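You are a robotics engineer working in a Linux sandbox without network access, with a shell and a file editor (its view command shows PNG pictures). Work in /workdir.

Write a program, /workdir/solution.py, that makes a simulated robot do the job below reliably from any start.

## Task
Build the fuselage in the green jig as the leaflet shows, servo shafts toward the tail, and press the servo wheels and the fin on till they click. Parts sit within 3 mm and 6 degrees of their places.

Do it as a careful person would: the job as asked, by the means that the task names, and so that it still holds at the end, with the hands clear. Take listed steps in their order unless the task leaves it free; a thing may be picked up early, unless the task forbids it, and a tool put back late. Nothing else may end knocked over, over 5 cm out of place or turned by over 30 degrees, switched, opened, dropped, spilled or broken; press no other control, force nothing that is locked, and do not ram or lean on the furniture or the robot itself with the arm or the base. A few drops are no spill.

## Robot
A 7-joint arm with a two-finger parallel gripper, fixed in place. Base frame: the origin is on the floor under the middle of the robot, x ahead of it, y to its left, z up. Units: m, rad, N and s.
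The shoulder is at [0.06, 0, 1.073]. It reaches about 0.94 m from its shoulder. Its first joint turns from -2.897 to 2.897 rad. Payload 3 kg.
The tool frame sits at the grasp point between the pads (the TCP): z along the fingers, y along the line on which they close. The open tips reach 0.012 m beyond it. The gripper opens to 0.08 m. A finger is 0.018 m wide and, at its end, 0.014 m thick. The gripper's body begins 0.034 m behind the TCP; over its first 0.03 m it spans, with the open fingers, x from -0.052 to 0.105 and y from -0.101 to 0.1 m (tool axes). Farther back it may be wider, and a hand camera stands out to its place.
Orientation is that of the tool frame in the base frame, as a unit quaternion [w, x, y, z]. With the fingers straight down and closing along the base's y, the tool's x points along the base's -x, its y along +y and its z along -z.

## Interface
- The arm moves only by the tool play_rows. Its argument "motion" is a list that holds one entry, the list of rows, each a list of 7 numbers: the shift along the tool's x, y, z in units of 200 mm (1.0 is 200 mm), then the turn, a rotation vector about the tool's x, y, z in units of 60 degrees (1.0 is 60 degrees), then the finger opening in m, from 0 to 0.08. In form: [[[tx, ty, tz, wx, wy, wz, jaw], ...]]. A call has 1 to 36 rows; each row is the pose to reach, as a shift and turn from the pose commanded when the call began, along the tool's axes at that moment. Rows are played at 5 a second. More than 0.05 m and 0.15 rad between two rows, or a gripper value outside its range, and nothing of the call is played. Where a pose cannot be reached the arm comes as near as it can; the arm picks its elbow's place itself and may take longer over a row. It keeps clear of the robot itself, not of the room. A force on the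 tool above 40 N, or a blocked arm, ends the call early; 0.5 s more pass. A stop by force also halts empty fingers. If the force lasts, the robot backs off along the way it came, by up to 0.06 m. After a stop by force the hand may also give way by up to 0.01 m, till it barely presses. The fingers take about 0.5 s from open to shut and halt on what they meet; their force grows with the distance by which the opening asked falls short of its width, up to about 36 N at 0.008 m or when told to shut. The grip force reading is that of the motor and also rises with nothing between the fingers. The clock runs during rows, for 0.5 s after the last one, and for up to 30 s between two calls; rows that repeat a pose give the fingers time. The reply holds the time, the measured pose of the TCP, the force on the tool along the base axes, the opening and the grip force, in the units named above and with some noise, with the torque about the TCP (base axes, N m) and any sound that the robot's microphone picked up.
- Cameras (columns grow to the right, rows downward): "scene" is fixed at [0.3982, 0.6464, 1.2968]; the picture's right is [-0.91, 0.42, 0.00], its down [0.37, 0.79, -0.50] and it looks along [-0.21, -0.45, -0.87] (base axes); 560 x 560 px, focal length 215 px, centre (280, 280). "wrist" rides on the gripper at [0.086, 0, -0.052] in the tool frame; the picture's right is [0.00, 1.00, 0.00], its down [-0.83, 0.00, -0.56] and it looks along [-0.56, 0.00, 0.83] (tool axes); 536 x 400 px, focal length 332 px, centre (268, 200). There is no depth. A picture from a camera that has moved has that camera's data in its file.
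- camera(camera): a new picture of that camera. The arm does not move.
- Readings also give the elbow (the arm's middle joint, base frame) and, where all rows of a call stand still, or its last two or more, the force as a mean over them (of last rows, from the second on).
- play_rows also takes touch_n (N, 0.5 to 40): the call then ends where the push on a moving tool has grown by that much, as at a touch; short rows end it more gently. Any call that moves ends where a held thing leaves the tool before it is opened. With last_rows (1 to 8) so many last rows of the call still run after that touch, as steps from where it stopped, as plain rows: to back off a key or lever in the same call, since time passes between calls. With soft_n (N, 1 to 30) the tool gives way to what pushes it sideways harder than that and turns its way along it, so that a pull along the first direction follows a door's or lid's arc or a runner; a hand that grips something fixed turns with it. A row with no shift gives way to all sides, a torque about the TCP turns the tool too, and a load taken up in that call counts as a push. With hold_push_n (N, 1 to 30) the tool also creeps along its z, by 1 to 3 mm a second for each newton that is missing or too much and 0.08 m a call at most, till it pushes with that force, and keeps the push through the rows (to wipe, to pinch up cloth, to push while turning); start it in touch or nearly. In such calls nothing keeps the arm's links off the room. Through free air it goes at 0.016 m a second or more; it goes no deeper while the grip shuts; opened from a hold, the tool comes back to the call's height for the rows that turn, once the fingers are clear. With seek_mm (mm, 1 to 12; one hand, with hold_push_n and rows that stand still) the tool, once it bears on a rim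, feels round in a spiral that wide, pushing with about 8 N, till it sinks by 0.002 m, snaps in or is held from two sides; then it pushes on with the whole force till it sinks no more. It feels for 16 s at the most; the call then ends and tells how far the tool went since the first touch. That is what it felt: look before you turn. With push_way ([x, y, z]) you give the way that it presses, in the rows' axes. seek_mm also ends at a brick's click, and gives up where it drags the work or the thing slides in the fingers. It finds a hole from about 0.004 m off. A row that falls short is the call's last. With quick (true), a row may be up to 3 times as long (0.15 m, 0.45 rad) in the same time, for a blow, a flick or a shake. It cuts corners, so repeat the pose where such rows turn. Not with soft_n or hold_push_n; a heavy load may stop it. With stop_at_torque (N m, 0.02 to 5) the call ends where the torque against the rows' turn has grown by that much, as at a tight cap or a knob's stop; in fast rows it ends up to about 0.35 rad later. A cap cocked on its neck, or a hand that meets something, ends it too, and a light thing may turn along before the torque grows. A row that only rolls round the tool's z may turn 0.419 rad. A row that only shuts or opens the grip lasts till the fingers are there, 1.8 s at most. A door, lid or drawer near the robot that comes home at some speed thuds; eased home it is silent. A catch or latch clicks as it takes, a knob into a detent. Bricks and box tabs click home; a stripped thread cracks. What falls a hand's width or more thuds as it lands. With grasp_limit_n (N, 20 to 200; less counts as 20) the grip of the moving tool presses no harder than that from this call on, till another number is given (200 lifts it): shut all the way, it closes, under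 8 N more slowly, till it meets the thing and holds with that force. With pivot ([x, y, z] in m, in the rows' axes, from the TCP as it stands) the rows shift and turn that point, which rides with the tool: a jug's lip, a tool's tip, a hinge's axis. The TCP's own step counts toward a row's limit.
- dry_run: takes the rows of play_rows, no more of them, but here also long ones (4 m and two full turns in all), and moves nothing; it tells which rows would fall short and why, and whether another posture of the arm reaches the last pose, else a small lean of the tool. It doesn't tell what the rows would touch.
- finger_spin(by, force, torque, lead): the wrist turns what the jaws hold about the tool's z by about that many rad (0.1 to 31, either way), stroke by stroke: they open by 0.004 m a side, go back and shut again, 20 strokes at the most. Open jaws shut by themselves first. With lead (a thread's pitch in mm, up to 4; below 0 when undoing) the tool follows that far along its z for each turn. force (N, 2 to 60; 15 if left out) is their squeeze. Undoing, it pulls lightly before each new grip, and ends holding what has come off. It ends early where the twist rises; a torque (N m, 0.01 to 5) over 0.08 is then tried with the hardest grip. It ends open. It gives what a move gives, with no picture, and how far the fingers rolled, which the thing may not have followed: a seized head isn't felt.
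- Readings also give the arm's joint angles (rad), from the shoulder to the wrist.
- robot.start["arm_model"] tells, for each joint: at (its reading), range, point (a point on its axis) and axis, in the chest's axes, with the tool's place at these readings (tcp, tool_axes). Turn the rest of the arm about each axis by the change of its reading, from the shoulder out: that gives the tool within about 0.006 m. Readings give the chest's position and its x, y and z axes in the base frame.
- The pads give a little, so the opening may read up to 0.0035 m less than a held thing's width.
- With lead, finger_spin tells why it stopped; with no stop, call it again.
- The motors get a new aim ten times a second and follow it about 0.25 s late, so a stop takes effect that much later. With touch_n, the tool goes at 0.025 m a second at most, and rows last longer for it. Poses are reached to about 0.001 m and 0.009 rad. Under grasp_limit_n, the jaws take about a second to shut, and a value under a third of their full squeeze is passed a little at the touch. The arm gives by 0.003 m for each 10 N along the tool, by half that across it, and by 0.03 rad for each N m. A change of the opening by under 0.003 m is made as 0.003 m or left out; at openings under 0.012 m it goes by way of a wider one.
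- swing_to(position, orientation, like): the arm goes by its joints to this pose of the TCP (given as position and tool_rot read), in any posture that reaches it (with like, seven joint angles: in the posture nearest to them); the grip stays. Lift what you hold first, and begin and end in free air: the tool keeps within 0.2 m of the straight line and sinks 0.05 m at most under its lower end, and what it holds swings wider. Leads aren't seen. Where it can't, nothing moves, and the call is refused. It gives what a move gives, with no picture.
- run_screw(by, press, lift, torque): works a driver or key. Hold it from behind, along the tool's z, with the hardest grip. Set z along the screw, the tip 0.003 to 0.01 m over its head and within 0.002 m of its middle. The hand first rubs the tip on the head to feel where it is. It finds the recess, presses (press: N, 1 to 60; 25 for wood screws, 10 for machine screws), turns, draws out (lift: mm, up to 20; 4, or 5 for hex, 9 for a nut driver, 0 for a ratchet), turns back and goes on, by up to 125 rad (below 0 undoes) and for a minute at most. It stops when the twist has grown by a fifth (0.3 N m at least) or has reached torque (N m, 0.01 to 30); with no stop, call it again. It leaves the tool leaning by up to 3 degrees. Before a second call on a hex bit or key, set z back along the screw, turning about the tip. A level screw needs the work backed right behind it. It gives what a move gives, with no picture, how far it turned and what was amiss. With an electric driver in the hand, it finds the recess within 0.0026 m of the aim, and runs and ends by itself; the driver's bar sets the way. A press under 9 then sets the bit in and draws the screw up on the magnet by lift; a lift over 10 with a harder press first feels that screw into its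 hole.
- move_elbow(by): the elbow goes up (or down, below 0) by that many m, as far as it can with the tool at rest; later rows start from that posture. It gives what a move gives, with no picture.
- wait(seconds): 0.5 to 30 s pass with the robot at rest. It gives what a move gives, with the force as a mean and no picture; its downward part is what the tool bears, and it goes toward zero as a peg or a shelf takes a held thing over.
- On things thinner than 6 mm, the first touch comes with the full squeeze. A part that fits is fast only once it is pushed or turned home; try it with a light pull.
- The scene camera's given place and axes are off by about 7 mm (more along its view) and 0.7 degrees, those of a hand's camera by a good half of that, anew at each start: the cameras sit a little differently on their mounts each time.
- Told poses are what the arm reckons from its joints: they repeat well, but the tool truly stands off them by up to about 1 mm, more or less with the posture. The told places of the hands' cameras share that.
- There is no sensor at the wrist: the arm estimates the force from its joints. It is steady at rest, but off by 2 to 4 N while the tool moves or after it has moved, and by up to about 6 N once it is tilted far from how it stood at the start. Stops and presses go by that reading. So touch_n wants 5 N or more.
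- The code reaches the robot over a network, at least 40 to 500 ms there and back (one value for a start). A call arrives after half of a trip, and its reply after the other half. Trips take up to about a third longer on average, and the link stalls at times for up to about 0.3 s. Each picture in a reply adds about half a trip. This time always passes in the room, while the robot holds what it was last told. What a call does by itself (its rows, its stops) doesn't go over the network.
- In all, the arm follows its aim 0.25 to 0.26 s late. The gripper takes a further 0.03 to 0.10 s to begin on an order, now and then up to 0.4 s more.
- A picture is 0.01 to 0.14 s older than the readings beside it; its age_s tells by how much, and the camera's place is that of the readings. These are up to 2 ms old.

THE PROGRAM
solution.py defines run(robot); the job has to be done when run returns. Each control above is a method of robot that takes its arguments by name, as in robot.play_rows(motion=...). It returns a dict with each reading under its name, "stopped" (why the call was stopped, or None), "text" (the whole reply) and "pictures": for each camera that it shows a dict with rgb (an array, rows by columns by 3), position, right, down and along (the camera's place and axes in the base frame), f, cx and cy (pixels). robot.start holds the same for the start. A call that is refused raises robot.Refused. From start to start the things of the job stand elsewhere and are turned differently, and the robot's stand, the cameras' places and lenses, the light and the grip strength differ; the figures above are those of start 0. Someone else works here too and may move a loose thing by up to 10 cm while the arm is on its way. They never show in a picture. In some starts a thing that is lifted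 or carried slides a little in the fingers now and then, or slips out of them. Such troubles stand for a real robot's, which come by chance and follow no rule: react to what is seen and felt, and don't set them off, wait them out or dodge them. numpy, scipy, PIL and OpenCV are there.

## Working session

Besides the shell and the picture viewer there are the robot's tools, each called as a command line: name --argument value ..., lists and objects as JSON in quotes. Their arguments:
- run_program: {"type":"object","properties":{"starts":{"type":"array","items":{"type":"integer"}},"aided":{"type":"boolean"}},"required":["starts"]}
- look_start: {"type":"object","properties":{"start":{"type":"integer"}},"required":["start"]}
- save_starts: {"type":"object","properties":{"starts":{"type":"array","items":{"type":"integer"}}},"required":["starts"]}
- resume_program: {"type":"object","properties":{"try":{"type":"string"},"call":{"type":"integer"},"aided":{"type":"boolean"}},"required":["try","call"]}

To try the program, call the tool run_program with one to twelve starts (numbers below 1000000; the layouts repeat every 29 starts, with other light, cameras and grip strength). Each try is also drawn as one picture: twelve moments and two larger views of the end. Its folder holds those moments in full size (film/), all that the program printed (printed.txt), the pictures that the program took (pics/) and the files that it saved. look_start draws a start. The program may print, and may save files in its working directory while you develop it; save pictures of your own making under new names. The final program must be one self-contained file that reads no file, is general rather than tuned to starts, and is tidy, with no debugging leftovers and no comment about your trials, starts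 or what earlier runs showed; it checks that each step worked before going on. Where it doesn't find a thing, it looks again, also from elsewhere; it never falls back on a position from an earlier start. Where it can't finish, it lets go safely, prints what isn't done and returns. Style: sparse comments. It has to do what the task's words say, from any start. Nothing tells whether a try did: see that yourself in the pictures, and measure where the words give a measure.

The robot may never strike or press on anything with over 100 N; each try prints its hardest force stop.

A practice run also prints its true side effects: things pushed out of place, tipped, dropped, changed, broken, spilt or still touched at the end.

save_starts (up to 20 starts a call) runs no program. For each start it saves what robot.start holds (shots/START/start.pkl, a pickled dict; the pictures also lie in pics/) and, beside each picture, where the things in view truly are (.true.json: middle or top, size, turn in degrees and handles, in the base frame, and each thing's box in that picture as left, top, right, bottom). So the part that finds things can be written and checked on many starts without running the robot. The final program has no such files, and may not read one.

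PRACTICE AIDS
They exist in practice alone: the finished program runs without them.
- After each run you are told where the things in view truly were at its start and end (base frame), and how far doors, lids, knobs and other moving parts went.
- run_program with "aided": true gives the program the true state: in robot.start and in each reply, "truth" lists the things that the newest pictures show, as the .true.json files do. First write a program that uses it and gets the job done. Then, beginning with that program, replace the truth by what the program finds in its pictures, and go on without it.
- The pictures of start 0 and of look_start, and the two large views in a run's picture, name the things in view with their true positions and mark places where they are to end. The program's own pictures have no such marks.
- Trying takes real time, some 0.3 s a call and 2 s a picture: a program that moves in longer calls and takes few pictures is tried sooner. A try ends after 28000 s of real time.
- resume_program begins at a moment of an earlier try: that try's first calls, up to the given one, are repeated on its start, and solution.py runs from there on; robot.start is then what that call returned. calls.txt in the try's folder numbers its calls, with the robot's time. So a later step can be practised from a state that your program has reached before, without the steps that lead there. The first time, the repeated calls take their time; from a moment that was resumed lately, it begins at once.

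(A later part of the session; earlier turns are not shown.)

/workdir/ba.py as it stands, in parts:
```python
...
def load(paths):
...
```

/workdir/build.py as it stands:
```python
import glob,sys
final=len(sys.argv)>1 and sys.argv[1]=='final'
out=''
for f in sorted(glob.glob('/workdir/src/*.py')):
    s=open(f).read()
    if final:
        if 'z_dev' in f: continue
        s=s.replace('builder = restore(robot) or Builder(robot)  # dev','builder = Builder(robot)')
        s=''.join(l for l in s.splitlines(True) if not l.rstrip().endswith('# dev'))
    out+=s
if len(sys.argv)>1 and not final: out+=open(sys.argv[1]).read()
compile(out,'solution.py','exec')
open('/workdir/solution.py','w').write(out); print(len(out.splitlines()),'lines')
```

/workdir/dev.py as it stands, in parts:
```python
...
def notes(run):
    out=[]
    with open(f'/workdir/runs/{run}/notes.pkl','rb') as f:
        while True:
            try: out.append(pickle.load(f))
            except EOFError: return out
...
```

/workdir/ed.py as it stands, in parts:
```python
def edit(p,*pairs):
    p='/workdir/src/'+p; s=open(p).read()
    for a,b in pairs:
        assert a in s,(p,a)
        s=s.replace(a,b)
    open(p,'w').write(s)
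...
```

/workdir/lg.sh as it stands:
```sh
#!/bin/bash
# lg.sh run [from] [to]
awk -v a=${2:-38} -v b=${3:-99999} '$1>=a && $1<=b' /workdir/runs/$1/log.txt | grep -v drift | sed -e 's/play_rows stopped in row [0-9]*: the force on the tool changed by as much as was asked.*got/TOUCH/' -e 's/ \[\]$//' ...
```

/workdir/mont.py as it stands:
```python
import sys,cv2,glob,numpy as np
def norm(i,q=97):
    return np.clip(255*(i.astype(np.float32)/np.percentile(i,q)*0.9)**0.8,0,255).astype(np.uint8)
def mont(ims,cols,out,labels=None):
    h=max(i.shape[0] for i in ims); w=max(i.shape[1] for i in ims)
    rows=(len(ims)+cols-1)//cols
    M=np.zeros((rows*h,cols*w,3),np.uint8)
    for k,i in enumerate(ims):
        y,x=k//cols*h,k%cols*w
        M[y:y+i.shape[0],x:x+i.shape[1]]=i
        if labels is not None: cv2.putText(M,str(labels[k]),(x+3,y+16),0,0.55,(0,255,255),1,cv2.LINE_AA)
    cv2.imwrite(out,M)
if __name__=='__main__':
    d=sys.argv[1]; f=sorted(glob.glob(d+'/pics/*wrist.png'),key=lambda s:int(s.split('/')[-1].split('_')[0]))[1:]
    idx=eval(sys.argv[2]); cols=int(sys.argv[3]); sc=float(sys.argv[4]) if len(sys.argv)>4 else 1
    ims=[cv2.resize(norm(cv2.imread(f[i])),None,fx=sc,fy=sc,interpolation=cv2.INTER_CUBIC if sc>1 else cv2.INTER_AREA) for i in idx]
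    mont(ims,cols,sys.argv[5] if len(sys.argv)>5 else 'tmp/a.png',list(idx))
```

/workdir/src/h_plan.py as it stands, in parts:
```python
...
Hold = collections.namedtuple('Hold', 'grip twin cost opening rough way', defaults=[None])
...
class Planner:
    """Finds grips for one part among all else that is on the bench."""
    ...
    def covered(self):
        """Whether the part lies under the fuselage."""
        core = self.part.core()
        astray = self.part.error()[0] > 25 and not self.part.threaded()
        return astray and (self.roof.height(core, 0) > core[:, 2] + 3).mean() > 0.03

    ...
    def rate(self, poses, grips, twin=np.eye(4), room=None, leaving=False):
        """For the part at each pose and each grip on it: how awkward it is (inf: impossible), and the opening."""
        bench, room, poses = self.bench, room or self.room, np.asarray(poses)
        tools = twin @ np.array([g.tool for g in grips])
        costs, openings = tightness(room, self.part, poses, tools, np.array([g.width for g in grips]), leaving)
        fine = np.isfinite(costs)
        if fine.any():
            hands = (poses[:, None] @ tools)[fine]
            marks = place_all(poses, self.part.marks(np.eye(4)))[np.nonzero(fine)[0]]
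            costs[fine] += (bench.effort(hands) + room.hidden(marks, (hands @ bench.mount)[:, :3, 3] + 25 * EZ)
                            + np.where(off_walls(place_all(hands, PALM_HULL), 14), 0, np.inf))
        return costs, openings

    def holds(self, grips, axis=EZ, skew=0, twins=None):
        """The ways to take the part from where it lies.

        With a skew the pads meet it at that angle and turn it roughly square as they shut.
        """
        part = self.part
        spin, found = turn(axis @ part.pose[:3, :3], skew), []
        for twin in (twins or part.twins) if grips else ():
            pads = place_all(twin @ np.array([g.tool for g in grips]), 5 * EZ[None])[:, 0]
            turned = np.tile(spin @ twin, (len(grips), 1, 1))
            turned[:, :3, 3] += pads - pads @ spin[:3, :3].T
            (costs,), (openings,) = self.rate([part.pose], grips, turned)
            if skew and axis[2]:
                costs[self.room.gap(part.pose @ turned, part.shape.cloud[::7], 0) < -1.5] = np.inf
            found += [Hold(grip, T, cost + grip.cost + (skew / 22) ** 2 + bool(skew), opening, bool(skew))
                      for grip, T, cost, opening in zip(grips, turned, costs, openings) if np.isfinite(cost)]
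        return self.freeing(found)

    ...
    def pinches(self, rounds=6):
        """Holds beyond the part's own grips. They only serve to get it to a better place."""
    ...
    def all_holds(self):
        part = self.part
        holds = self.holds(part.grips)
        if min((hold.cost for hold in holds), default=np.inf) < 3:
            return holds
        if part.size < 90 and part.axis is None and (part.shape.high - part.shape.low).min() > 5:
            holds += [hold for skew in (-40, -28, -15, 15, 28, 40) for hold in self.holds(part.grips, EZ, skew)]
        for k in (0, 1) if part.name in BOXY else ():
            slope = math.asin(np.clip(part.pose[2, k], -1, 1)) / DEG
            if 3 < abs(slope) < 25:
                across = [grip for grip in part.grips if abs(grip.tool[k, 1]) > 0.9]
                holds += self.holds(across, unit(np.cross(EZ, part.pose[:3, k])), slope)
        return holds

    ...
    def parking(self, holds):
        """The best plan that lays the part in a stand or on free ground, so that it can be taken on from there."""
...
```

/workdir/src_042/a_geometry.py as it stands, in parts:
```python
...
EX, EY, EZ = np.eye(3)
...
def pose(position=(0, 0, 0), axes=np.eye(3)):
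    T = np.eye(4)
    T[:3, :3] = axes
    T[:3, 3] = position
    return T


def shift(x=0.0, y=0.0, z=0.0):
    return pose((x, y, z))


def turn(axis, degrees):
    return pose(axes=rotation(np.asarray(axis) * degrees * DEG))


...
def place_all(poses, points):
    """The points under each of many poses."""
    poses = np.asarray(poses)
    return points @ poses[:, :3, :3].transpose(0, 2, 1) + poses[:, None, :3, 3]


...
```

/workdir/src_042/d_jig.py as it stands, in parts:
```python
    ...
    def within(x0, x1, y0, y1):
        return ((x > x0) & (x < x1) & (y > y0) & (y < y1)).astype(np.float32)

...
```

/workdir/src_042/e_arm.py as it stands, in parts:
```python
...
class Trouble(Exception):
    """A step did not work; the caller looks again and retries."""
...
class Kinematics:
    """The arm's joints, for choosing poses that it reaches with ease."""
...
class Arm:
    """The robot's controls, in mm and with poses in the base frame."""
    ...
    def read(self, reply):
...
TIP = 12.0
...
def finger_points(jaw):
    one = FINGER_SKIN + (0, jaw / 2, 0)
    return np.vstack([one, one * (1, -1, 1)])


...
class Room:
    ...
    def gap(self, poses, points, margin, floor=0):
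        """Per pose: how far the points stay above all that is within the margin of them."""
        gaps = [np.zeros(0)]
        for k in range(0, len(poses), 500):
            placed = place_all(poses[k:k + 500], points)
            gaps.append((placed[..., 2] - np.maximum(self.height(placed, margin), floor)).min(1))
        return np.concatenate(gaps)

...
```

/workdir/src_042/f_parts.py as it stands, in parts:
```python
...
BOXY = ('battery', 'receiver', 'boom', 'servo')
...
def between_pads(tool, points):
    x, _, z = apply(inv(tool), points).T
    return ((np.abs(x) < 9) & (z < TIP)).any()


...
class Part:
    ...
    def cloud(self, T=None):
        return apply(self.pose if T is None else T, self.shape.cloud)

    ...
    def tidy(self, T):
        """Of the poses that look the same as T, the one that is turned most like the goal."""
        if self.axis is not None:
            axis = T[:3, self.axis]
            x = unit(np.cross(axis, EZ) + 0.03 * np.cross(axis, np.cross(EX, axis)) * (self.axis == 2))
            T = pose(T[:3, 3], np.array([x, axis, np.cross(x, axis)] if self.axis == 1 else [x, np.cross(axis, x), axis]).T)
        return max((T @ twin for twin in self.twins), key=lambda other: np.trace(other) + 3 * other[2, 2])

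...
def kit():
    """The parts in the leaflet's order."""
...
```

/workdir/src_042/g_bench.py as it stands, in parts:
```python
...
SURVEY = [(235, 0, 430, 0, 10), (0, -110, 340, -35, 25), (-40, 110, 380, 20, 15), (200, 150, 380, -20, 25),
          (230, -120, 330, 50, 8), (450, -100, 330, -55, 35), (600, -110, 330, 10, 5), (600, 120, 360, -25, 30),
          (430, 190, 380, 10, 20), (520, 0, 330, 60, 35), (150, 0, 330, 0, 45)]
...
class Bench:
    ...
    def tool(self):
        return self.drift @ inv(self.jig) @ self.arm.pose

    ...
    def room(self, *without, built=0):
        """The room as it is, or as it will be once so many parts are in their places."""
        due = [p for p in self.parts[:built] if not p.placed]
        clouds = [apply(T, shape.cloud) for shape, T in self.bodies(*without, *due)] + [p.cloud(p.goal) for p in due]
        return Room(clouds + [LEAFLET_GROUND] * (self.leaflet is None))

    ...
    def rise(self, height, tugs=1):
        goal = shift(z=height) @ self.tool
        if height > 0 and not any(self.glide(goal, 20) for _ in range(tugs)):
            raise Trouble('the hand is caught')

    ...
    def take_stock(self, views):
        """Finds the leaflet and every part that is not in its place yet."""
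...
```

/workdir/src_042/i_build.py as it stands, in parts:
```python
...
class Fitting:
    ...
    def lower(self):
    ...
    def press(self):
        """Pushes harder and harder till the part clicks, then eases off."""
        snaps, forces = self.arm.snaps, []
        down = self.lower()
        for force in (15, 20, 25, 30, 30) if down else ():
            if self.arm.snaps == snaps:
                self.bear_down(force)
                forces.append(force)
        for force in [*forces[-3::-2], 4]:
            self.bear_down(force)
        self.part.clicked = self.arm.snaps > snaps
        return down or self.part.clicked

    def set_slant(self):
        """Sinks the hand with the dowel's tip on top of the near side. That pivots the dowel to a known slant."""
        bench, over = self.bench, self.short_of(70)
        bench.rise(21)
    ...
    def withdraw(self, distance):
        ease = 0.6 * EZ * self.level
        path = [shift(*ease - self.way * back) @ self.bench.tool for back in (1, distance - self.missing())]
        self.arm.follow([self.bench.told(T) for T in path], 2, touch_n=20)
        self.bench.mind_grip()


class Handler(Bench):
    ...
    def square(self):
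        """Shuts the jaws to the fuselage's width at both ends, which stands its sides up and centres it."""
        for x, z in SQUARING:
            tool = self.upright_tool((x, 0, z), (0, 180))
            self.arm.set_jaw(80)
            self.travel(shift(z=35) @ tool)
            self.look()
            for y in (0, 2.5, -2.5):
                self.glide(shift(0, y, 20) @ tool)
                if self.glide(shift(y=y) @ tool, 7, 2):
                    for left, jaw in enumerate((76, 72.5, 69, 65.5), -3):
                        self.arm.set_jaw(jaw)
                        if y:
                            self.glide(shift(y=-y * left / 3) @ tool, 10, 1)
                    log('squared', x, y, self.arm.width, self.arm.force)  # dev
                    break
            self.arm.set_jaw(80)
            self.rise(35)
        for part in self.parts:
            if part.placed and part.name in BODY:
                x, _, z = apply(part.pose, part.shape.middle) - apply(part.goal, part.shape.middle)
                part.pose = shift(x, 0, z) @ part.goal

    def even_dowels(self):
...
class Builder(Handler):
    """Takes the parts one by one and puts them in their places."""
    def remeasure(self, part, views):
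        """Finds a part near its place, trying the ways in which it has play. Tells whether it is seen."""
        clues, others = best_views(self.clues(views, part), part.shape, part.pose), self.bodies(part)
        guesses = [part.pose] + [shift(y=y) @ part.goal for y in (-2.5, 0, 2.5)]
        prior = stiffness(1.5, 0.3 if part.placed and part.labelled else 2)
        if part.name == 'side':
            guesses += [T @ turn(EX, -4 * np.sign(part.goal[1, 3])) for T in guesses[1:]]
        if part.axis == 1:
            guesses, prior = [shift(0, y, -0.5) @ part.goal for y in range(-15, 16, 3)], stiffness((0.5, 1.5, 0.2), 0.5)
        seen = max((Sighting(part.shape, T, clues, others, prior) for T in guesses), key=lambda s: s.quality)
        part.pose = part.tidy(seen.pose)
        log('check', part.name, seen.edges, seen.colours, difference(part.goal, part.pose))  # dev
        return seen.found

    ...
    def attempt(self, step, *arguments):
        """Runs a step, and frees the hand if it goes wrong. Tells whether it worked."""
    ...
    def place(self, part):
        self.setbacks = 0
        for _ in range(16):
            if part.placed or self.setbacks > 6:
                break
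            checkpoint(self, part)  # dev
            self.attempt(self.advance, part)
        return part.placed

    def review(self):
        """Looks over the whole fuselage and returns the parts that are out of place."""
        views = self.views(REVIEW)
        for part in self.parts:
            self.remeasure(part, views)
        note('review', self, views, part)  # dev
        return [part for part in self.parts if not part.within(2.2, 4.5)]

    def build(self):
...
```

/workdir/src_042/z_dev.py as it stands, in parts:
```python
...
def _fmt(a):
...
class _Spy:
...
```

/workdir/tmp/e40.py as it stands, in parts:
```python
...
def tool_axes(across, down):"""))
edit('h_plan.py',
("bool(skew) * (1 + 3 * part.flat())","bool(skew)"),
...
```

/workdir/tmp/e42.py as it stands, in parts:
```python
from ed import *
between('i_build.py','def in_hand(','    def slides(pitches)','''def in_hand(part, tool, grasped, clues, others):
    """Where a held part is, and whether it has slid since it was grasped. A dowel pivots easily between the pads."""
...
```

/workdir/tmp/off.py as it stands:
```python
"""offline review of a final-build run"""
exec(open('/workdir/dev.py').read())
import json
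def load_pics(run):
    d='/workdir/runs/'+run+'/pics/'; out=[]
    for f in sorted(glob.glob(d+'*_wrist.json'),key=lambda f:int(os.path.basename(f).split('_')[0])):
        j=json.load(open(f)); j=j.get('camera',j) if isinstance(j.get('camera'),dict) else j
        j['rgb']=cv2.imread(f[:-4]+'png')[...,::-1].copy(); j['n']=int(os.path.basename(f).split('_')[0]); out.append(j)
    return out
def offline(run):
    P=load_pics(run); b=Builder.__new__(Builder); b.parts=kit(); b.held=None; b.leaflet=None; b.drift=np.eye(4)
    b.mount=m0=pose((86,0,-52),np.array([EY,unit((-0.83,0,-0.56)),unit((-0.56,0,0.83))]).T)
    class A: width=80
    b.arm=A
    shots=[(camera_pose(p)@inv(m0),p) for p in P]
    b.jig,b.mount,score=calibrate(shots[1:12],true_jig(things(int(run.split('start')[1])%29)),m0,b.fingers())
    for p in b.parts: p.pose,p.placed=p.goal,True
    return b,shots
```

```bash
cd /workdir && python3 - <<'EOF'
import cv2,numpy as np,sys
sys.path.insert(0,'.')
from mont import *
idx=[788,798,802,810,824,828,835,846,850,854,864,868,875,888,892,896]
ims=[]
for k in idx:
    im=norm(cv2.imread('runs/042_start286/pics/%03d_wrist.png'%k)); ims.append(np.ascontiguousarray(im[110:390,110:430]))
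mont(ims,4,'tmp/a.png',idx)
EOF
sed -n '730,846p' runs/042_start286/calls.txt | awk '{printf "%s:%s ",$1,substr($4,1,2)}'
```

```text
730:pl 731:sw 732:wa 733:ca 734:pl 735:pl 736:pl 737:wa 738:pl 739:pl 740:pl 741:sw 742:wa 743:ca 744:sw 745:sw 746:wa 747:ca 748:pl 749:sw 750:sw 751:sw 752:sw 753:wa 754:ca 755:pl 756:pl 757:pl 758:pl 759:wa 760:pl 761:pl 762:pl 763:sw 764:sw 765:sw 766:sw 767:wa 768:ca 769:sw 770:sw 771:wa 772:ca 773:pl 774:sw 775:sw 776:sw 777:sw 778:wa 779:ca 780:pl 781:pl 782:pl 783:wa 784:pl 785:pl 786:sw 787:sw 788:wa 789:ca 790:sw 791:sw 792:wa 793:ca 794:pl 795:sw 796:wa 797:ca 798:pl 799:pl 800:pl 801:wa 802:pl 803:pl 804:sw 805:sw 806:wa 807:ca 808:sw 809:sw 810:wa 811:ca 812:pl 813:sw 814:sw 815:sw 816:wa 817:ca 818:pl 819:pl 820:pl 821:wa 822:pl 823:pl 824:sw 825:sw 826:sw 827:sw 828:sw 829:wa 830:ca 831:sw 832:sw 833:wa 834:ca 835:pl 836:sw 837:wa 838:ca 839:pl 840:pl 841:pl 842:pl 843:wa 844:pl 845:pl 846:pl 
```

View /workdir/tmp/a.png

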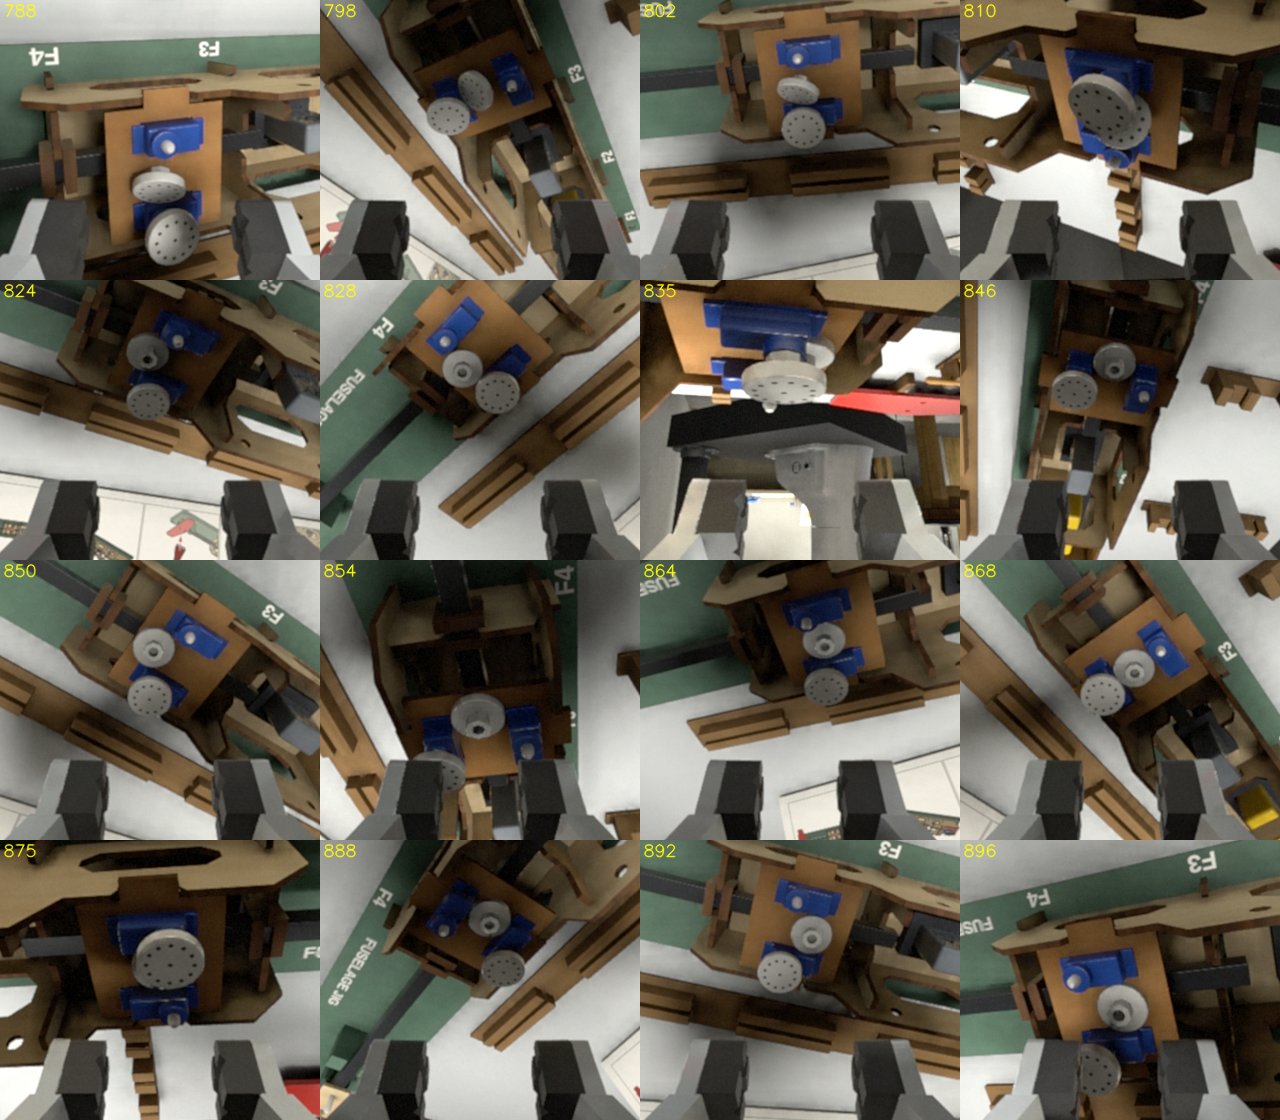

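```bash
cd /workdir && cat > tmp/fx.py <<'EOF'
from ed import *
edit('i_build.py',
("""        snaps, forces = self.arm.snaps, []
        down = self.lower()
""",
"""        bench, snaps, forces = self.bench, self.arm.snaps, []
        if not between_pads(shift(z=-2.8), self.part.cloud(bench.hold)):
            raise Trouble(f'the {self.part.name} is held too near its edge to be pressed')
        down = self.lower()
"""),
("""        self.part.clicked = self.arm.snaps > snaps
        return down or self.part.clicked
""",
"""        self.part.clicked = self.arm.snaps > snaps
        if self.part.name == 'servo wheel' and not self.part.clicked:
            self.withdraw(self.part.travel + 12)
            raise Trouble('the servo wheel did not click')
        return down or self.part.clicked
"""),
("""        part.pose = part.tidy(seen.pose)
        log('check'""",
"""        if seen.found or not (part.placed and part.labelled):
            part.pose = part.tidy(seen.pose)
        log('check'"""),
("""        return [part for part in self.parts if not part.within(2.2, 4.5)]
""",
"""        for part in self.parts:
            if not part.within(2.2, 4.5):
                self.attempt(self.check, part)
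        return [part for part in self.parts if not part.within(2.2, 4.5)]
"""))
EOF
PYTHONPATH=. python3 tmp/fx.py
cat > tmp/p.py <<'EOF'
def restore(robot):
    spy = _ST['robot'] = _Spy(robot); _ST['on'] = True
    b = Builder.__new__(Builder); b.arm = Arm.__new__(Arm); b.arm.robot = spy
    st = pickle.load(open('/workdir/tmp/st%d.pkl' % round(robot.start['clock']), 'rb'))
    b.arm.kinematics = Kinematics.__new__(Kinematics); b.arm.kinematics.__dict__.update(st['kin']); b.arm.snaps = 0; b.arm.read(robot.start); b.arm.jaw = b.arm.width; b.arm.aim = b.arm.pose
    b.__dict__.update(st['bench']); b.parts = kit(); b.held = b.hold = b.taken = None; b.failures, b.setbacks = [], 0
    for p, (T, placed) in zip(b.parts, st['parts']): p.pose, p.placed, p.clicked = T, placed, placed and p.clicks
    return b
def dev_build(b):
    views = b.views(SURVEY)
    hint = b.parts[13].pose
    b.take_stock(views)
    try:
        for p in b.parts[:14]: b.place(p)
    except _Stop: pass
    return True
EOF
cat tmp/t9.py | head -30; sed -n 60,104p src/e_arm.py; ls runs/03[5-7]_*/state*.pkl | head -3; ls lay | head -3
```

```text
exec(open('/workdir/dev.py').read())
def offline(f):
    st=pickle.load(open(f,'rb'))
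    b=Builder.__new__(Builder); b.arm=Arm.__new__(Arm); b.arm.kinematics=Kinematics.__new__(Kinematics); b.arm.kinematics.__dict__.update(st['kin'])
    b.arm.pose=st['pos']; b.arm.width=80; b.arm.snaps=0; b.__dict__.update(st['bench']); b.parts=kit(); b.held=b.hold=b.taken=None; b.failures,b.setbacks=[],0
    for p,(T,placed) in zip(b.parts,st['parts']): p.pose,p.placed=(None if T is None else p.tidy(T)),placed
    return b
if __name__=='__main__':
  for f in sys.argv[1:]:
    b=offline(f)
    for p in b.parts:
        if p.placed: continue
        t=time.time(); bl=b.in_the_way(p); pl=Planner(b,p).direct()
        msg='%s %s'%(p.name,[x.name for x in bl])
        if pl: msg+=' %s w%.0f %s %.2f'%(ypr(pl.grip.tool),pl.grip.width,np.round(pl.openings),pl.cost)
        else:
            pl=Planner(b,p).staging(); msg+=' final %d holds %d STAGE %s'%(len(Planner(b,p).final_grips()),len(Planner(b,p).holds(p.grips)),pl and (ypr(pl.target),ypr(pl.grip.tool),round(pl.cost,2)))
        print(msg,'%.1fs'%(time.time()-t)); p.pose=p.goal; p.placed=True
            twist = Rotation.from_matrix(goals[:, :3, :3] @ T[:, :3, :3].transpose(0, 2, 1)).as_rotvec()
            error = np.c_[(goals[:, :3, 3] - T[:, :3, 3]) / 1000, twist]
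            inverse = J.transpose(0, 2, 1) @ np.linalg.inv(J @ J.transpose(0, 2, 1) + 3e-4 * np.eye(6))
            ease = -q * np.array([0, 0, 0.5, 0, 0.15, 0, 0]) * (step < 18)
            change = ease + (inverse @ (error[..., None] - J @ ease[..., None]))[..., 0]
            q += change / np.maximum(1, np.abs(change).max(1, keepdims=True) / 0.5)
            q[:, 3] = np.maximum(q[:, 3], 0.55)
        room = np.minimum(q - self.limits[0], self.limits[1] - q).min(1)
        strain = (4 * np.maximum(0.3 - room, 0) + 2 * np.maximum(1.0 - q[:, 3], 0) + 5 * np.maximum(q[:, 3] - 2.8, 0)
                  + 2 * np.maximum(0.3 - q[:, 5], 0) + np.maximum(np.abs(q[:, 4]) - 0.7, 0))
        reached = (np.abs(error[:, :3]).max(1) < 0.001) & (np.abs(twist).max(1) < 0.004) & (room > 0.05)
        return q, np.where(reached & (np.abs(q[:, 2]) < 0.7) & (np.abs(q[:, 4]) < 1.5), strain, np.inf)


class Arm:
    """The robot's controls, in mm and with poses in the base frame."""

    def __init__(self, robot):
        self.robot = robot
        self.kinematics = Kinematics(robot.start)
        self.snaps = 0
        self.read(robot.start)
        self.aim, self.jaw = self.pose, min(self.width, 80.0)

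    def read(self, reply):
        w, x, y, z = reply['tool_rot']
        self.pose = pose(np.array(reply['position']) * 1000, Rotation.from_quat([x, y, z, w]).as_matrix())
        self.joints = np.array(reply['joint angles'])
        self.force = np.array(reply['wrist_force'])  # dev
        self.width = reply['width'] * 1000
        self.stopped = reply['stopped']
        self.snaps += any(word in str(reply.get('heard')) for word in ('snap', 'click'))

    def rows(self, poses):
        steps = [difference(self.aim, T) for T in poses]
        for before, step in zip(steps, steps[1:]):
            if np.linalg.norm(step[3:] - before[3:]) > math.pi:
                step[3:] -= 2 * math.pi * unit(step[3:])
        return [[*map(float, s[:3] / 200), *map(float, s[3:] / (60 * DEG)), self.jaw / 1000] for s in steps]

    def play(self, poses, **options):
        self.read(self.robot.play_rows(motion=[self.rows(poses)], **options))
        self.follow_aim(self.pose if 'hold_push_n' in options else poses[-1])

    def follow_aim(self, aim):
runs/035_start165/state0043.pkl
runs/035_start165/state0070.pkl
runs/035_start165/state0110.pkl
0.pkl
1.pkl
10.pkl
```

save_starts --starts '[286,268]'

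```text
shots/286: start.pkl, pics/000_scene.true.json, pics/000_wrist.true.json
shots/268: start.pkl, pics/000_scene.true.json, pics/000_wrist.true.json
```

```bash
cd /workdir && export OMP_NUM_THREADS=1 PYTHONWARNINGS=ignore; cat > tmp/mk.py <<'EOF'
exec(open('/workdir/tmp/off.py').read())
for n in (286,268):
    b,shots=offline('042_start%d'%n)
    start=pickle.load(open('shots/%d/start.pkl'%n,'rb'))
    pickle.dump(dict(kin=dict(Kinematics(start).__dict__),bench=dict(mount=b.mount,jig=b.jig,drift=np.eye(4),leaflet=None)),open('tmp/st%d.pkl'%n,'wb'))
    print(n,_fmt(b.jig))
EOF
python3 tmp/mk.py
cat > tmp/p.py <<'EOF'
_N, _K, _AT = eval(open('/workdir/tmp/WHICH').read())
def restore(robot):
    spy = _ST['robot'] = _Spy(robot); _ST['on'] = True
    b = Builder.__new__(Builder); b.arm = Arm.__new__(Arm); b.arm.robot = spy
    st = pickle.load(open('/workdir/tmp/st%d.pkl' % _N, 'rb'))
    b.arm.kinematics = Kinematics.__new__(Kinematics); b.arm.kinematics.__dict__.update(st['kin']); b.arm.snaps = 0; b.arm.read(robot.start); b.arm.jaw = b.arm.width; b.arm.aim = b.arm.pose
    b.__dict__.update(st['bench']); b.parts = kit(); b.held = b.hold = b.taken = None; b.failures, b.setbacks = [], 0
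    for p in b.parts[:_K]: p.pose, p.placed, p.clicked = p.goal, True, p.clicks
    return b
def dev_build(b):
    b.rise(250 - b.tool[2, 3])
    b.parts[_K].pose = shift(*_AT)
    b.take_stock(b.views(SURVEY))
    b.parts[_K].pose = shift(*_AT)
    try:
        for p in b.parts[:14]: b.place(p)
    except _Stop: pass
    return True
EOF
echo "(286, 13, (229, 0, 65))" > tmp/WHICH; python3 build.py tmp/p.py
```

```text
286 (158.6 698.4 741.4|-45.0 0.0 -0.0)
268 (228.3 557.8 740.9|-45.0 0.1 0.1)
2894 lines
```

resume_program --try "042_start286" --call 729 --aided true

```text
start 286: the program ran to its end; ended at 1543 s after 108 calls; force stops 0; side effects: none; picture: runs/044_start286/film.png
truly, at the start (base frame, m): forked former middle [0.221, 0.783, 0.781], turned 45.0 degrees; firewall middle [0.301, 0.704, 0.772], turned 45.0 degrees; low former middle [0.38, 0.624, 0.768], turned 45.0 degrees; window former middle [0.459, 0.545, 0.781], turned 45.0 degrees; nose hatch middle [0.728, 0.572, 0.754], turned -3.0 degrees; wing dowel middle [0.362, 0.323, 0.759], turned 45.0 degrees; wing dowel middle [0.391, 0.351, 0.759], turned 45.0 degrees; fuselage side middle [0.1, 0.475, 0.779], turned -45.0 degrees; fuselage side middle [0.132, 0.507, 0.779], turned -45.0 degrees; tail boom middle [0.284, 0.529, 0.773], turned -47.0 degrees; tailplane middle [0.295, 0.278, 0.754], turned 44.0 degrees; micro servo middle [0.465, 0.062, 0.756], turned -146.0 degrees; micro servo middle [0.457, 0.115, 0.756], turned 149.0 degrees; small battery middle [0.529, 0.277, 0.76], turned 133.0 degrees; receiver middle [0.642, 0.222, 0.761], turned -122.0 degrees; servo plate middle [0.426, 0.189, 0.752], turned 58.0 degrees
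truly, at the end (base frame, m): forked former middle [0.284, 0.571, 0.782], turned 135.0 degrees; firewall middle [0.157, 0.698, 0.773], turned -45.0 degrees; low former middle [0.348, 0.507, 0.769], turned 135.0 degrees; window former middle [0.221, 0.634, 0.782], turned 135.0 degrees; nose hatch middle [0.728, 0.572, 0.754], turned -3.0 degrees; fuselage side middle [0.23, 0.58, 0.789], turned -45.0 degrees; fuselage side middle [0.274, 0.624, 0.789], turned -45.0 degrees; tail boom middle [0.39, 0.466, 0.79], turned -45.0 degrees; tailplane middle [0.295, 0.278, 0.754], turned 44.0 degrees; micro servo middle [0.329, 0.551, 0.802], turned -45.0 degrees; micro servo middle [0.304, 0.527, 0.802], turned -45.0 degrees; small battery middle [0.189, 0.666, 0.775], turned 135.0 degrees; receiver middle [0.253, 0.602, 0.78], turned 135.0 degrees; servo plate middle [0.316, 0.539, 0.801], turned 135.0 degrees; servo wheel middle [0.308, 0.523, 0.819], turned -5.0 degrees; servo wheel middle [0.333, 0.548, 0.819], turned -65.0 degrees
Setback: the servo wheel slipped out of the fingers
```

```bash
cd /workdir; W=200 ./lg.sh 044_start286 1 200 | grep -v "find \(dowel\|fin\|hatch\|tailplane\)" | cut -c1-210
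```

```text
39 find servo wheel (229.6 1.1 63.0|69.4 25.8 3.2) .70 .55 .87 11
40 ===== 13 servo wheel clock 1404.90 cpu 11.64 real 682.80
47 find servo wheel (229.2 -.3 65.5|-127.1 -41.3 7.7) .67 .67 .90 2
47 aside servo wheel (84.0 -139.4 1.1|-30.0 15.0 0) (-4.5 -10.3 14.7|-99.3 11.4 -164.0) 22.00 36.00 36.00 True None 2.71 6.90
51 pre-grasp .69 .69 [.2 .1 .1|-.1 -.2 0]
53 down False False 84.35 [-.3, -2.1, 2.0] [.2 -.1 .6|.2 .1 -.2]
55 gripped 17.70 22.00 [-.7, -2.2, 2.1] [-.7 -.3 0|-.1 0 .3]
58 !! play_rows the held thing left the tool 
59 TROUBLE the servo wheel slipped out of the fingers 
61 ===== 13 servo wheel clock 1467.70 cpu 39.93 real 736.63
69 find servo wheel (159.1 -68.3 0|27.9 0 .1) .57 .02 .58 2
76 find servo wheel (159.0 -68.4 0|34.5 0 0) .72 .01 .72 2
76 plan servo wheel (230.5 -17.0 74.0|0 0 0) (-1.7 -3.0 16.6|-120.0 20.0 -180.0) 21 30.00 35.00 False None 2.79 3.18
81 pre-grasp .72 .28 [0 -.2 .1|.5 .1 0]
83 down False False 16.43 [.5, -1.0, 0] [.1 .4 -.2|.1 -.1 .3]
85 gripped 19.10 21 [-.3, -.9, -.9] [.2 .4 -.1|-.1 -.1 -.2]
91   firm .42 .03 slid .43 .02 .20
91 in hand False [-.2 -.1 -.1|.3 .4 -.1]
91 base servo .29 [-1.3 2.1 .2|0 0 0]
94   firm .42 .00 slid .43 .00 .48
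94 in hand False [-.1 -.4 -.1|.3 .3 -.1]
94 base servo .26 [-1.3 2.4 .1|0 .1 0]
95 lined up [.1 .4 .4|.1 -.2 0]
97 pushed 1.03 [.5, -.9, 1.1] [-.5 -.1 -.9|0 -.2 0]
98 !! play_rows  snap
98 bore 15 {} -1.47 [2.4, -4.6, 14.9] [-.2 1.0 1.6|-.1 -.1 0]
99 bore 4 {} -.67 [1.7, -1.1, 4.0] [1.0 -.1 .4|0 .3 .1]
99 centre [1.6, -1.5, 0]
100 centre [.5, .1, 0]
108 check servo wheel .71 .71 [-.9 -.5 -.1|-1.4 -.2 3.8]
```

```bash
cd /workdir && export OMP_NUM_THREADS=1 PYTHONWARNINGS=ignore; cat > tmp/o5.py <<'EOF'
__name0__=__name__; __name__='x'
exec(open('/workdir/tmp/t9.py').read())
b=offline('lay/25.pkl')
for p in b.parts[:13]: p.pose,p.placed=p.goal,True
w=b.parts[13]
for x,y in eval(sys.argv[1]):
    w.pose=w.tidy(shift(x,y,71)@turn(EX,180)); t=time.time()
    pl=Planner(b,w); own=pl.all_holds(); print('at',x,y,'covered',pl.covered(),'own',len(own),[(_fmt(w.pose@h.twin@h.grip.tool),h.opening,round(h.cost,1)) for h in sorted(own,key=lambda h:h.cost)[:2]])
    hs=pl.pinches(); room=b.room(w)
    for h in hs[:5]:
        T=w.pose@h.twin@h.grip.tool
        print('   ',_fmt(T),h.grip.width,h.opening,'%.1f'%h.cost,'gap at w,w-2,w-3',[round(room.gap([T],finger_points(h.grip.width-d),0)[0],1) for d in (0,2,3)])
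    p=pl.parking(hs); print('  park',p and (_fmt(w.pose@p.hold.twin@p.hold.grip.tool),p.hold.grip.width,round(p.hold.cost,1),round(p.cost,1)),'%.0fs'%(time.time()-t))
EOF
(python3 tmp/o5.py "[(218.8,0.8),(238,0)]" > tmp/s1.txt 2>&1 & python3 tmp/o5.py "[(230,0),(243,-1)]" > tmp/s2.txt 2>&1; wait); cut -c1-220 tmp/s1.txt tmp/s2.txt; grep -n "class Room" -A48 src/*.py | cut -d- -f3- | cut -c1-170; grep -n "def finger_points" -B12 -A6 src/*.py | cut -d- -f3-
```

```text
at 218.8 0.8 covered False own 0 []
    (215.8 -0.9 83.6|70.1 29.1 167.7) 9.0 31.0 4.5 gap at w,w-2,w-3 [np.float64(3.1), np.float64(2.4), np.float64(1.3)]
    (218.6 0.2 85.0|-107.3 -30.3 -180.0) 9.0 23.0 5.6 gap at w,w-2,w-3 [np.float64(0.7), np.float64(0.7), np.float64(0.7)]
    (214.5 -1.8 83.3|67.7 21.1 164.7) 9.0 23.0 5.6 gap at w,w-2,w-3 [np.float64(0.5), np.float64(1.0), np.float64(0.9)]
    (214.8 0.7 83.0|-110.5 -16.5 -164.4) 8.0 22.0 5.7 gap at w,w-2,w-3 [np.float64(1.2), np.float64(1.0), np.float64(0.8)]
    (211.5 3.5 83.8|43.9 28.8 158.8) 3.0 17.0 6.5 gap at w,w-2,w-3 [np.float64(4.7), np.float64(3.5), np.float64(3.7)]
  park ('(215.8 -0.9 83.6|70.1 29.1 167.7)', np.float64(9.0), np.float64(4.5), np.float64(20.8)) 64s
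at 238 0 covered False own 0 []
    (241.0 -0.3 83.6|-73.2 -24.9 166.6) 9.0 31.0 4.6 gap at w,w-2,w-3 [np.float64(1.8), np.float64(1.5), np.float64(-1.2)]
    (245.5 -0.6 80.1|-76.3 -21.4 159.5) 16.0 58.0 4.8 gap at w,w-2,w-3 [np.float64(0.3), np.float64(-3.1), np.float64(-0.2)]
    (238.0 -3.7 84.9|-90.1 -29.6 180.0) 8.0 30.0 5.1 gap at w,w-2,w-3 [np.float64(0.6), np.float64(1.5), np.float64(1.5)]
    (248.3 2.7 81.3|-29.4 0.0 156.9) 3.0 12.0 5.7 gap at w,w-2,w-3 [np.float64(2.2), np.float64(2.6), np.float64(2.8)]
    (240.9 -0.2 84.0|116.9 29.3 -167.5) 9.0 23.0 6.3 gap at w,w-2,w-3 [np.float64(1.0), np.float64(0.8), np.float64(-1.5)]
  park ('(241.0 -0.3 83.6|-73.2 -24.9 166.6)', np.float64(9.0), np.float64(4.6), np.float64(20.8)) 56s
at 230 0 covered False own 168 [('(230.0 0.0 74.6|-90.0 0.0 180.0)', np.float64(35.0), np.float64(3.4)), ('(230.0 0.0 74.6|-90.0 0.0 180.0)', np.float64(35.0), np.float64(3.4))]
    (230.0 -0.7 76.4|-93.9 -1.8 -180.0) 22.0 44.0 2.4 gap at w,w-2,w-3 [np.float64(2.1), np.float64(1.2), np.float64(0.7)]
    (230.1 -2.0 82.3|-87.2 -3.1 180.0) 9.0 31.0 3.7 gap at w,w-2,w-3 [np.float64(0.7), np.float64(-13.2), np.float64(-11.7)]
    (230.0 -2.6 77.5|91.0 -27.3 180.0) 21.0 43.0 4.1 gap at w,w-2,w-3 [np.float64(0.9), np.float64(0.9), np.float64(0.9)]
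    (230.0 -1.3 78.0|-91.8 -45.8 180.0) 21.0 43.0 4.2 gap at w,w-2,w-3 [np.float64(0.7), np.float64(0.7), np.float64(0.7)]
    (229.9 -2.9 77.6|-91.7 31.0 180.0) 21.0 43.0 4.7 gap at w,w-2,w-3 [np.float64(0.7), np.float64(0.7), np.float64(0.7)]
  park ('(229.9 -2.9 77.6|-91.7 31.0 180.0)', np.float64(21.0), np.float64(4.7), np.float64(16.4)) 24s
at 243 -1 covered False own 0 []
    (251.2 -1.3 78.7|-2.0 0.0 180.0) 9.0 23.0 1.2 gap at w,w-2,w-3 [np.float64(4.7), np.float64(4.7), np.float64(4.7)]
    (252.1 -1.3 78.7|-1.9 0.0 180.0) 9.0 31.0 1.3 gap at w,w-2,w-3 [np.float64(4.7), np.float64(4.7), np.float64(4.7)]
    (251.5 -1.3 78.7|-1.9 0.0 180.0) 9.0 23.0 1.3 gap at w,w-2,w-3 [np.float64(4.7), np.float64(4.7), np.float64(4.7)]
    (251.8 -1.3 78.7|-2.4 0.0 180.0) 9.0 23.0 1.4 gap at w,w-2,w-3 [np.float64(4.7), np.float64(4.7), np.float64(4.7)]
    (251.6 -1.6 79.1|-4.0 2.5 180.0) 9.0 23.0 1.4 gap at w,w-2,w-3 [np.float64(3.5), np.float64(3.5), np.float64(3.5)]
  park ('(251.2 -1.3 78.7|-2.0 0.0 180.0)', np.float64(9.0), np.float64(1.2), np.float64(16.8)) 47s
src/e_arm.py:192:class Room:
    """Heights of things on the table, for keeping the hand clear of them."""

    def __init__(self, clouds):
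        points = np.vstack(clouds)
        self.corner = np.floor(points[:, :2].min(0)) - 40
        self.cells = (points[:, :2].max(0) + 40 - self.corner).astype(int)
        heights = np.zeros(self.cells, np.float32)
        np.maximum.at(heights, self.index(points), points[:, 2].astype(np.float32))
        self.widened = {0: heights}

    def index(self, points):
        cell = np.clip((points[..., :2] - self.corner + 0.5).astype(int), 0, self.cells - 1)
        return cell[..., 0], cell[..., 1]

    def height(self, points, margin):
        if margin not in self.widened:
            self.widened[margin] = cv2.dilate(self.widened[0], np.ones((2 * margin + 1,) * 2, np.uint8))
        return self.widened[margin][self.index(points)]

    def gap(self, poses, points, margin, floor=0):
        """Per pose: how far the points stay above all that is within the margin of them."""
        gaps = [np.zeros(0)]
        for k in range(0, len(poses), 500):
            placed = place_all(poses[k:k + 500], points)
            gaps.append((placed[..., 2] - np.maximum(self.height(placed, margin), floor)).min(1))
        return np.concatenate(gaps)

    def clear(self, poses, points):
        """Per pose: whether the points are in free air, where the arm may move fast."""
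        return (self.gap(poses, points, 15, CRUISE) > 12) & off_walls(place_all(poses, points), 8)

    def hidden(self, points, eyes):
        """Per eye: the share of its points that lie behind something."""
        shares = np.zeros((len(eyes), points.shape[-2]), bool)
        for part_way in np.linspace(0.04, 0.8, 70):
            sight = points + part_way * (eyes[:, None] - points)
            shares |= sight[..., 2] < self.height(sight, 2)
        return shares.mean(1)


FINGERS = {sign: finger(sign) for sign in (-1, 1)}
PALM = Shape([box('hand', -24, 24, -102, 102, -70, -35), box('hand', -33, 33, -103, 103, -105, -70),
              box('hand', -52.5, -24, -19, 19, -75, -44.5),
              Prism('hand', 'y', -17, 17, [(24, -57), (78, -57), (96, -47.5), (110, -67), (110, -100), (24, -100)]),
              post('hand', 0, 0, 55, -140, -105, 10), post('hand', 0, 0, 95, -260, -140, 12)], 9)
FINGER_SKIN = Shape([box('hand', -9, 9, 0, 14, -9, TIP), box('hand', -10, 10, 6, 20, -17, -9),
                     box('hand', -10.5, 10.5, 10, 26, -35, -17)], 3).cloud
PALM_HULL = np.vstack([PALM.corners, PALM.cloud[::25]])


src/e_arm.py:180:def finger_points(jaw):
    one = FINGER_SKIN + (0, jaw / 2, 0)
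    return np.vstack([one, one * (1, -1, 1)])


def off_walls(points, margin):
    """Per set of points: whether it keeps this far from the two walls and from the workbench beside the table."""
```

```bash
cd /workdir && export OMP_NUM_THREADS=1 PYTHONWARNINGS=ignore; cat > tmp/fx.py <<'EOF'
from ed import *
edit('h_plan.py',
("""    def holds(self, grips, axis=EZ, skew=0, twins=None):
        \"\"\"The ways to take the part from where it lies.

        With a skew the pads meet it at that angle and turn it roughly square as they shut.
""",
"""    def holds(self, grips, axis=EZ, skew=0, twins=None, aside=0):
        \"\"\"The ways to take the part from where it lies.

        With a skew the pads meet it at that angle and turn it roughly square as they shut.
        Set aside by some distance, they slide it along to their middle.
"""),
("""            pads = place_all(twin @ np.array([g.tool for g in grips]), 5 * EZ[None])[:, 0]
            turned = np.tile(spin @ twin, (len(grips), 1, 1))
            turned[:, :3, 3] += pads - pads @ spin[:3, :3].T
""",
"""            tools = twin @ np.array([g.tool for g in grips])
            pads = place_all(tools, 5 * EZ[None])[:, 0]
            turned = np.tile(spin @ twin, (len(grips), 1, 1))
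            turned[:, :3, 3] += pads - pads @ spin[:3, :3].T + aside * tools[:, :3, 1]
"""),
("""            found += [Hold(grip, T, cost + grip.cost + (skew / 22) ** 2 + bool(skew), opening, bool(skew))
""",
"""            found += [Hold(grip, T, cost + grip.cost + (skew / 22) ** 2 + bool(skew) + aside / 10, opening, bool(skew))
"""),
("""        for k in (0, 1) if part.name in BOXY else ():
""",
"""        if part.axis == 2 and not holds:
            holds += [hold for aside in (3, 6, 9, 12, 15) for hold in self.holds(part.grips, aside=aside)]
        for k in (0, 1) if part.name in BOXY else ():
"""))
edit('i_build.py',
("""        for _ in range(16):
            if part.placed or self.setbacks > 6:
""",
"""        for _ in range(22):
            if part.placed or self.setbacks > 9:
"""))
EOF
PYTHONPATH=. python3 tmp/fx.py
cat > tmp/o5.py <<'EOF'
__name0__=__name__; __name__='x'
exec(open('/workdir/tmp/t9.py').read())
b=offline('lay/25.pkl')
for p in b.parts[:13]: p.pose,p.placed=p.goal,True
w=b.parts[13]
for x,y,a in eval(sys.argv[1]):
    w.pose=w.tidy(shift(x,y,71)@turn(EZ,a)@turn(EX,180)); t=time.time()
    pl=Planner(b,w); own=pl.all_holds(); print('at',x,y,'own',len(own),[(_fmt(w.pose@h.twin@h.grip.tool),float(h.opening),round(float(h.cost),1)) for h in sorted(own,key=lambda h:h.cost)[:1]],'%.0fs'%(time.time()-t))
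    p=pl.parking(own); print('  park',p and (_fmt(w.pose@p.hold.twin@p.hold.grip.tool),float(p.hold.opening),round(float(p.hold.cost),1),round(float(p.cost),1),_fmt(p.target)),'%.0fs'%(time.time()-t))
EOF
(python3 tmp/o5.py "[(218.8,0.8,0),(238,0,0),(214,0,0)]" > tmp/s1.txt 2>&1 & python3 tmp/o5.py "[(224,-0.5,0),(243,-1,0),(230,0,0)]" > tmp/s2.txt 2>&1; wait); cut -c1-220 tmp/s1.txt tmp/s2.txt
```

```text
at 218.8 0.8 own 84 [('(230.8 0.8 74.6|90.0 0.0 180.0)', 63.0, 5.0)] 9s
  park ('(230.8 1.6 77.6|90.0 40.0 -180.0)', 63.0, 7.0, 17.8, '(81.1 -202.2 15.6|120.0 0.0 98.0)') 29s
at 238 0 own 72 [('(232.0 -0.0 74.6|-90.0 0.0 180.0)', 63.0, 3.8)] 9s
  park ('(232.0 -0.0 74.6|-90.0 0.0 180.0)', 63.0, 3.8, 19.8, '(145.0 -155.0 9.0|-30.0 0.0 180.0)') 52s
at 214 0 own 48 [('(229.0 0.0 74.6|90.0 0.0 180.0)', 63.0, 5.1)] 9s
  park ('(229.0 -0.5 77.6|90.0 35.0 180.0)', 63.0, 6.9, 18.6, '(96.1 -217.2 15.6|120.0 0.0 98.0)') 20s
at 224 -0.5 own 144 [('(227.0 -0.5 74.6|90.0 0.0 180.0)', 43.0, 3.9)] 9s
  park ('(230.0 1.6 77.4|90.0 45.0 -180.0)', 43.0, 6.4, 16.8, '(117.2 -211.1 15.6|-30.0 0.0 98.0)') 29s
at 243 -1 own 84 [('(231.0 -1.0 74.6|-90.0 0.0 180.0)', 63.0, 4.3)] 9s
  park ('(231.0 -1.0 74.6|-90.0 0.0 180.0)', 63.0, 4.3, 20.3, '(145.0 -155.0 9.0|-90.0 0.0 180.0)') 52s
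at 230 0 own 168 [('(230.0 0.0 74.6|-90.0 0.0 180.0)', 35.0, 3.4)] 2s
  park ('(230.0 0.8 77.6|90.0 40.0 -180.0)', 43.0, 5.5, 16.3, '(81.1 -202.2 15.6|120.0 0.0 98.0)') 12s
```

```bash
cd /workdir && export OMP_NUM_THREADS=1 PYTHONWARNINGS=ignore; cp src_042/h_plan.py src/h_plan.py; python3 build.py >/dev/null; diff -r src src_042; cat > tmp/o6.py <<'EOF'
exec(open('/workdir/dev.py').read())
import glob,re
# how often would the 'too near its edge' rule have fired in earlier presses?
P=kit(); out=[]
for f in sorted(glob.glob('runs/03[5-7]_*/notes.pkl')):
    recs=[]
    with open(f,'rb') as fh:
        while True:
            try: r=pickle.load(fh)
            except EOFError: break
            if r['label']=='sight' and r['part'] in (12,13,18) and np.abs(r['poses'][r['part']][:2,3]-P[r['part']].goal[:2,3]).max()<6:
                x,_,z=P[r['part']].cloud(r['hold']).T; out.append((r['part']==18,round(TIP-z[np.abs(x)<9].min(),1)))
for fin in (False,True): print(sorted(float(d) for k,d in out if k==fin))
EOF
python3 tmp/o6.py | cut -c1-900
```

```text
diff -r src/i_build.py src_042/i_build.py
106,108c106
<         bench, snaps, forces = self.bench, self.arm.snaps, []
<         if not between_pads(shift(z=-2.8), self.part.cloud(bench.hold)):
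<             raise Trouble(f'the {self.part.name} is held too near its edge to be pressed')
---
>         snaps, forces = self.arm.snaps, []
117,119d114
<         if self.part.name == 'servo wheel' and not self.part.clicked:
<             self.withdraw(self.part.travel + 12)
<             raise Trouble('the servo wheel did not click')
379,380c374
<         if seen.found or not (part.placed and part.labelled):
<             part.pose = part.tidy(seen.pose)
---
>         part.pose = part.tidy(seen.pose)
547,548c541,542
<         for _ in range(22):
<             if part.placed or self.setbacks > 9:
---
>         for _ in range(16):
>             if part.placed or self.setbacks > 6:
560,562d553
<         for part in self.parts:
<             if not part.within(2.2, 4.5):
<                 self.attempt(self.check, part)
[3.8, 3.9, 4.0, 4.0, 4.1, 4.1, 4.9, 4.9, 5.0, 5.1, 5.2, 5.2, 5.2, 5.2, 5.2, 5.2, 5.3, 5.3, 5.3, 5.3, 5.3, 5.3, 5.4, 5.4, 5.4, 5.4, 5.4, 5.4, 5.4, 5.4, 5.4, 5.5, 5.5, 5.5, 5.5, 5.5, 5.5, 5.5, 5.5, 5.5, 5.5, 5.5, 5.5, 5.5, 5.5, 5.6, 5.6, 5.6, 5.6, 5.6, 5.7, 5.7, 5.7, 5.7, 5.7, 5.7, 5.7, 5.7, 5.7, 5.7, 5.7, 5.7, 5.7, 5.7, 5.7, 5.7, 5.8, 5.8, 5.8, 5.8, 5.8, 5.8, 5.8, 5.8, 5.8, 5.8, 5.8, 5.9, 5.9, 5.9, 5.9, 5.9, 5.9, 5.9, 5.9, 5.9, 5.9, 5.9, 6.0, 6.0, 6.0, 6.0, 6.0, 6.0, 6.0, 6.0, 6.0, 6.0, 6.0, 6.1, 6.1, 6.1, 6.1, 6.1, 6.1, 6.1, 6.1, 6.1, 6.1, 6.1, 6.2, 6.2, 6.3, 6.3, 6.3, 6.4, 6.4, 6.5, 7.0, 7.0, 7.3, 7.3, 7.7, 7.8, 8.2, 8.3, 8.5, 8.6, 10.0, 10.1, 11.5, 11.6, 12.2, 12.3, 12.4, 12.4, 12.5, 12.5, 12.5, 12.5, 12.6, 12.6, 12.7, 12.7, 13.0, 13.0, 13.0]
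[40.7, 40.7, 40.8, 40.8, 40.8, 40.9, 40.9, 40.9, 40.9, 40.9, 40.9, 40.9, 40.9, 40.9, 40.9, 41.0, 41.0, 41.0, 41.0, 41.0, 41.0, 41.0, 41.0, 41.0, 41.0, 41.0, 41.1, 41.1, 41.1, 41.1, 41.1, 41.1, 41.1, 41.1, 41.1, 41.1, 41.1, 41.2, 41.2, 41.2, 41.2, 41.2, 41.3, 41.3, 41.3, 41.3]
```

```bash
cd /workdir && python3 build.py final && python3 tmp/unused.py | head -2; cp solution.py final_045.py; rm -rf src_045; cp -r src src_045; ls STOP DROP 2>&1
```

```text
2743 lines
attrs set()
long []
ls: cannot access 'STOP': No such file or directory
ls: cannot access 'DROP': No such file or directory
```

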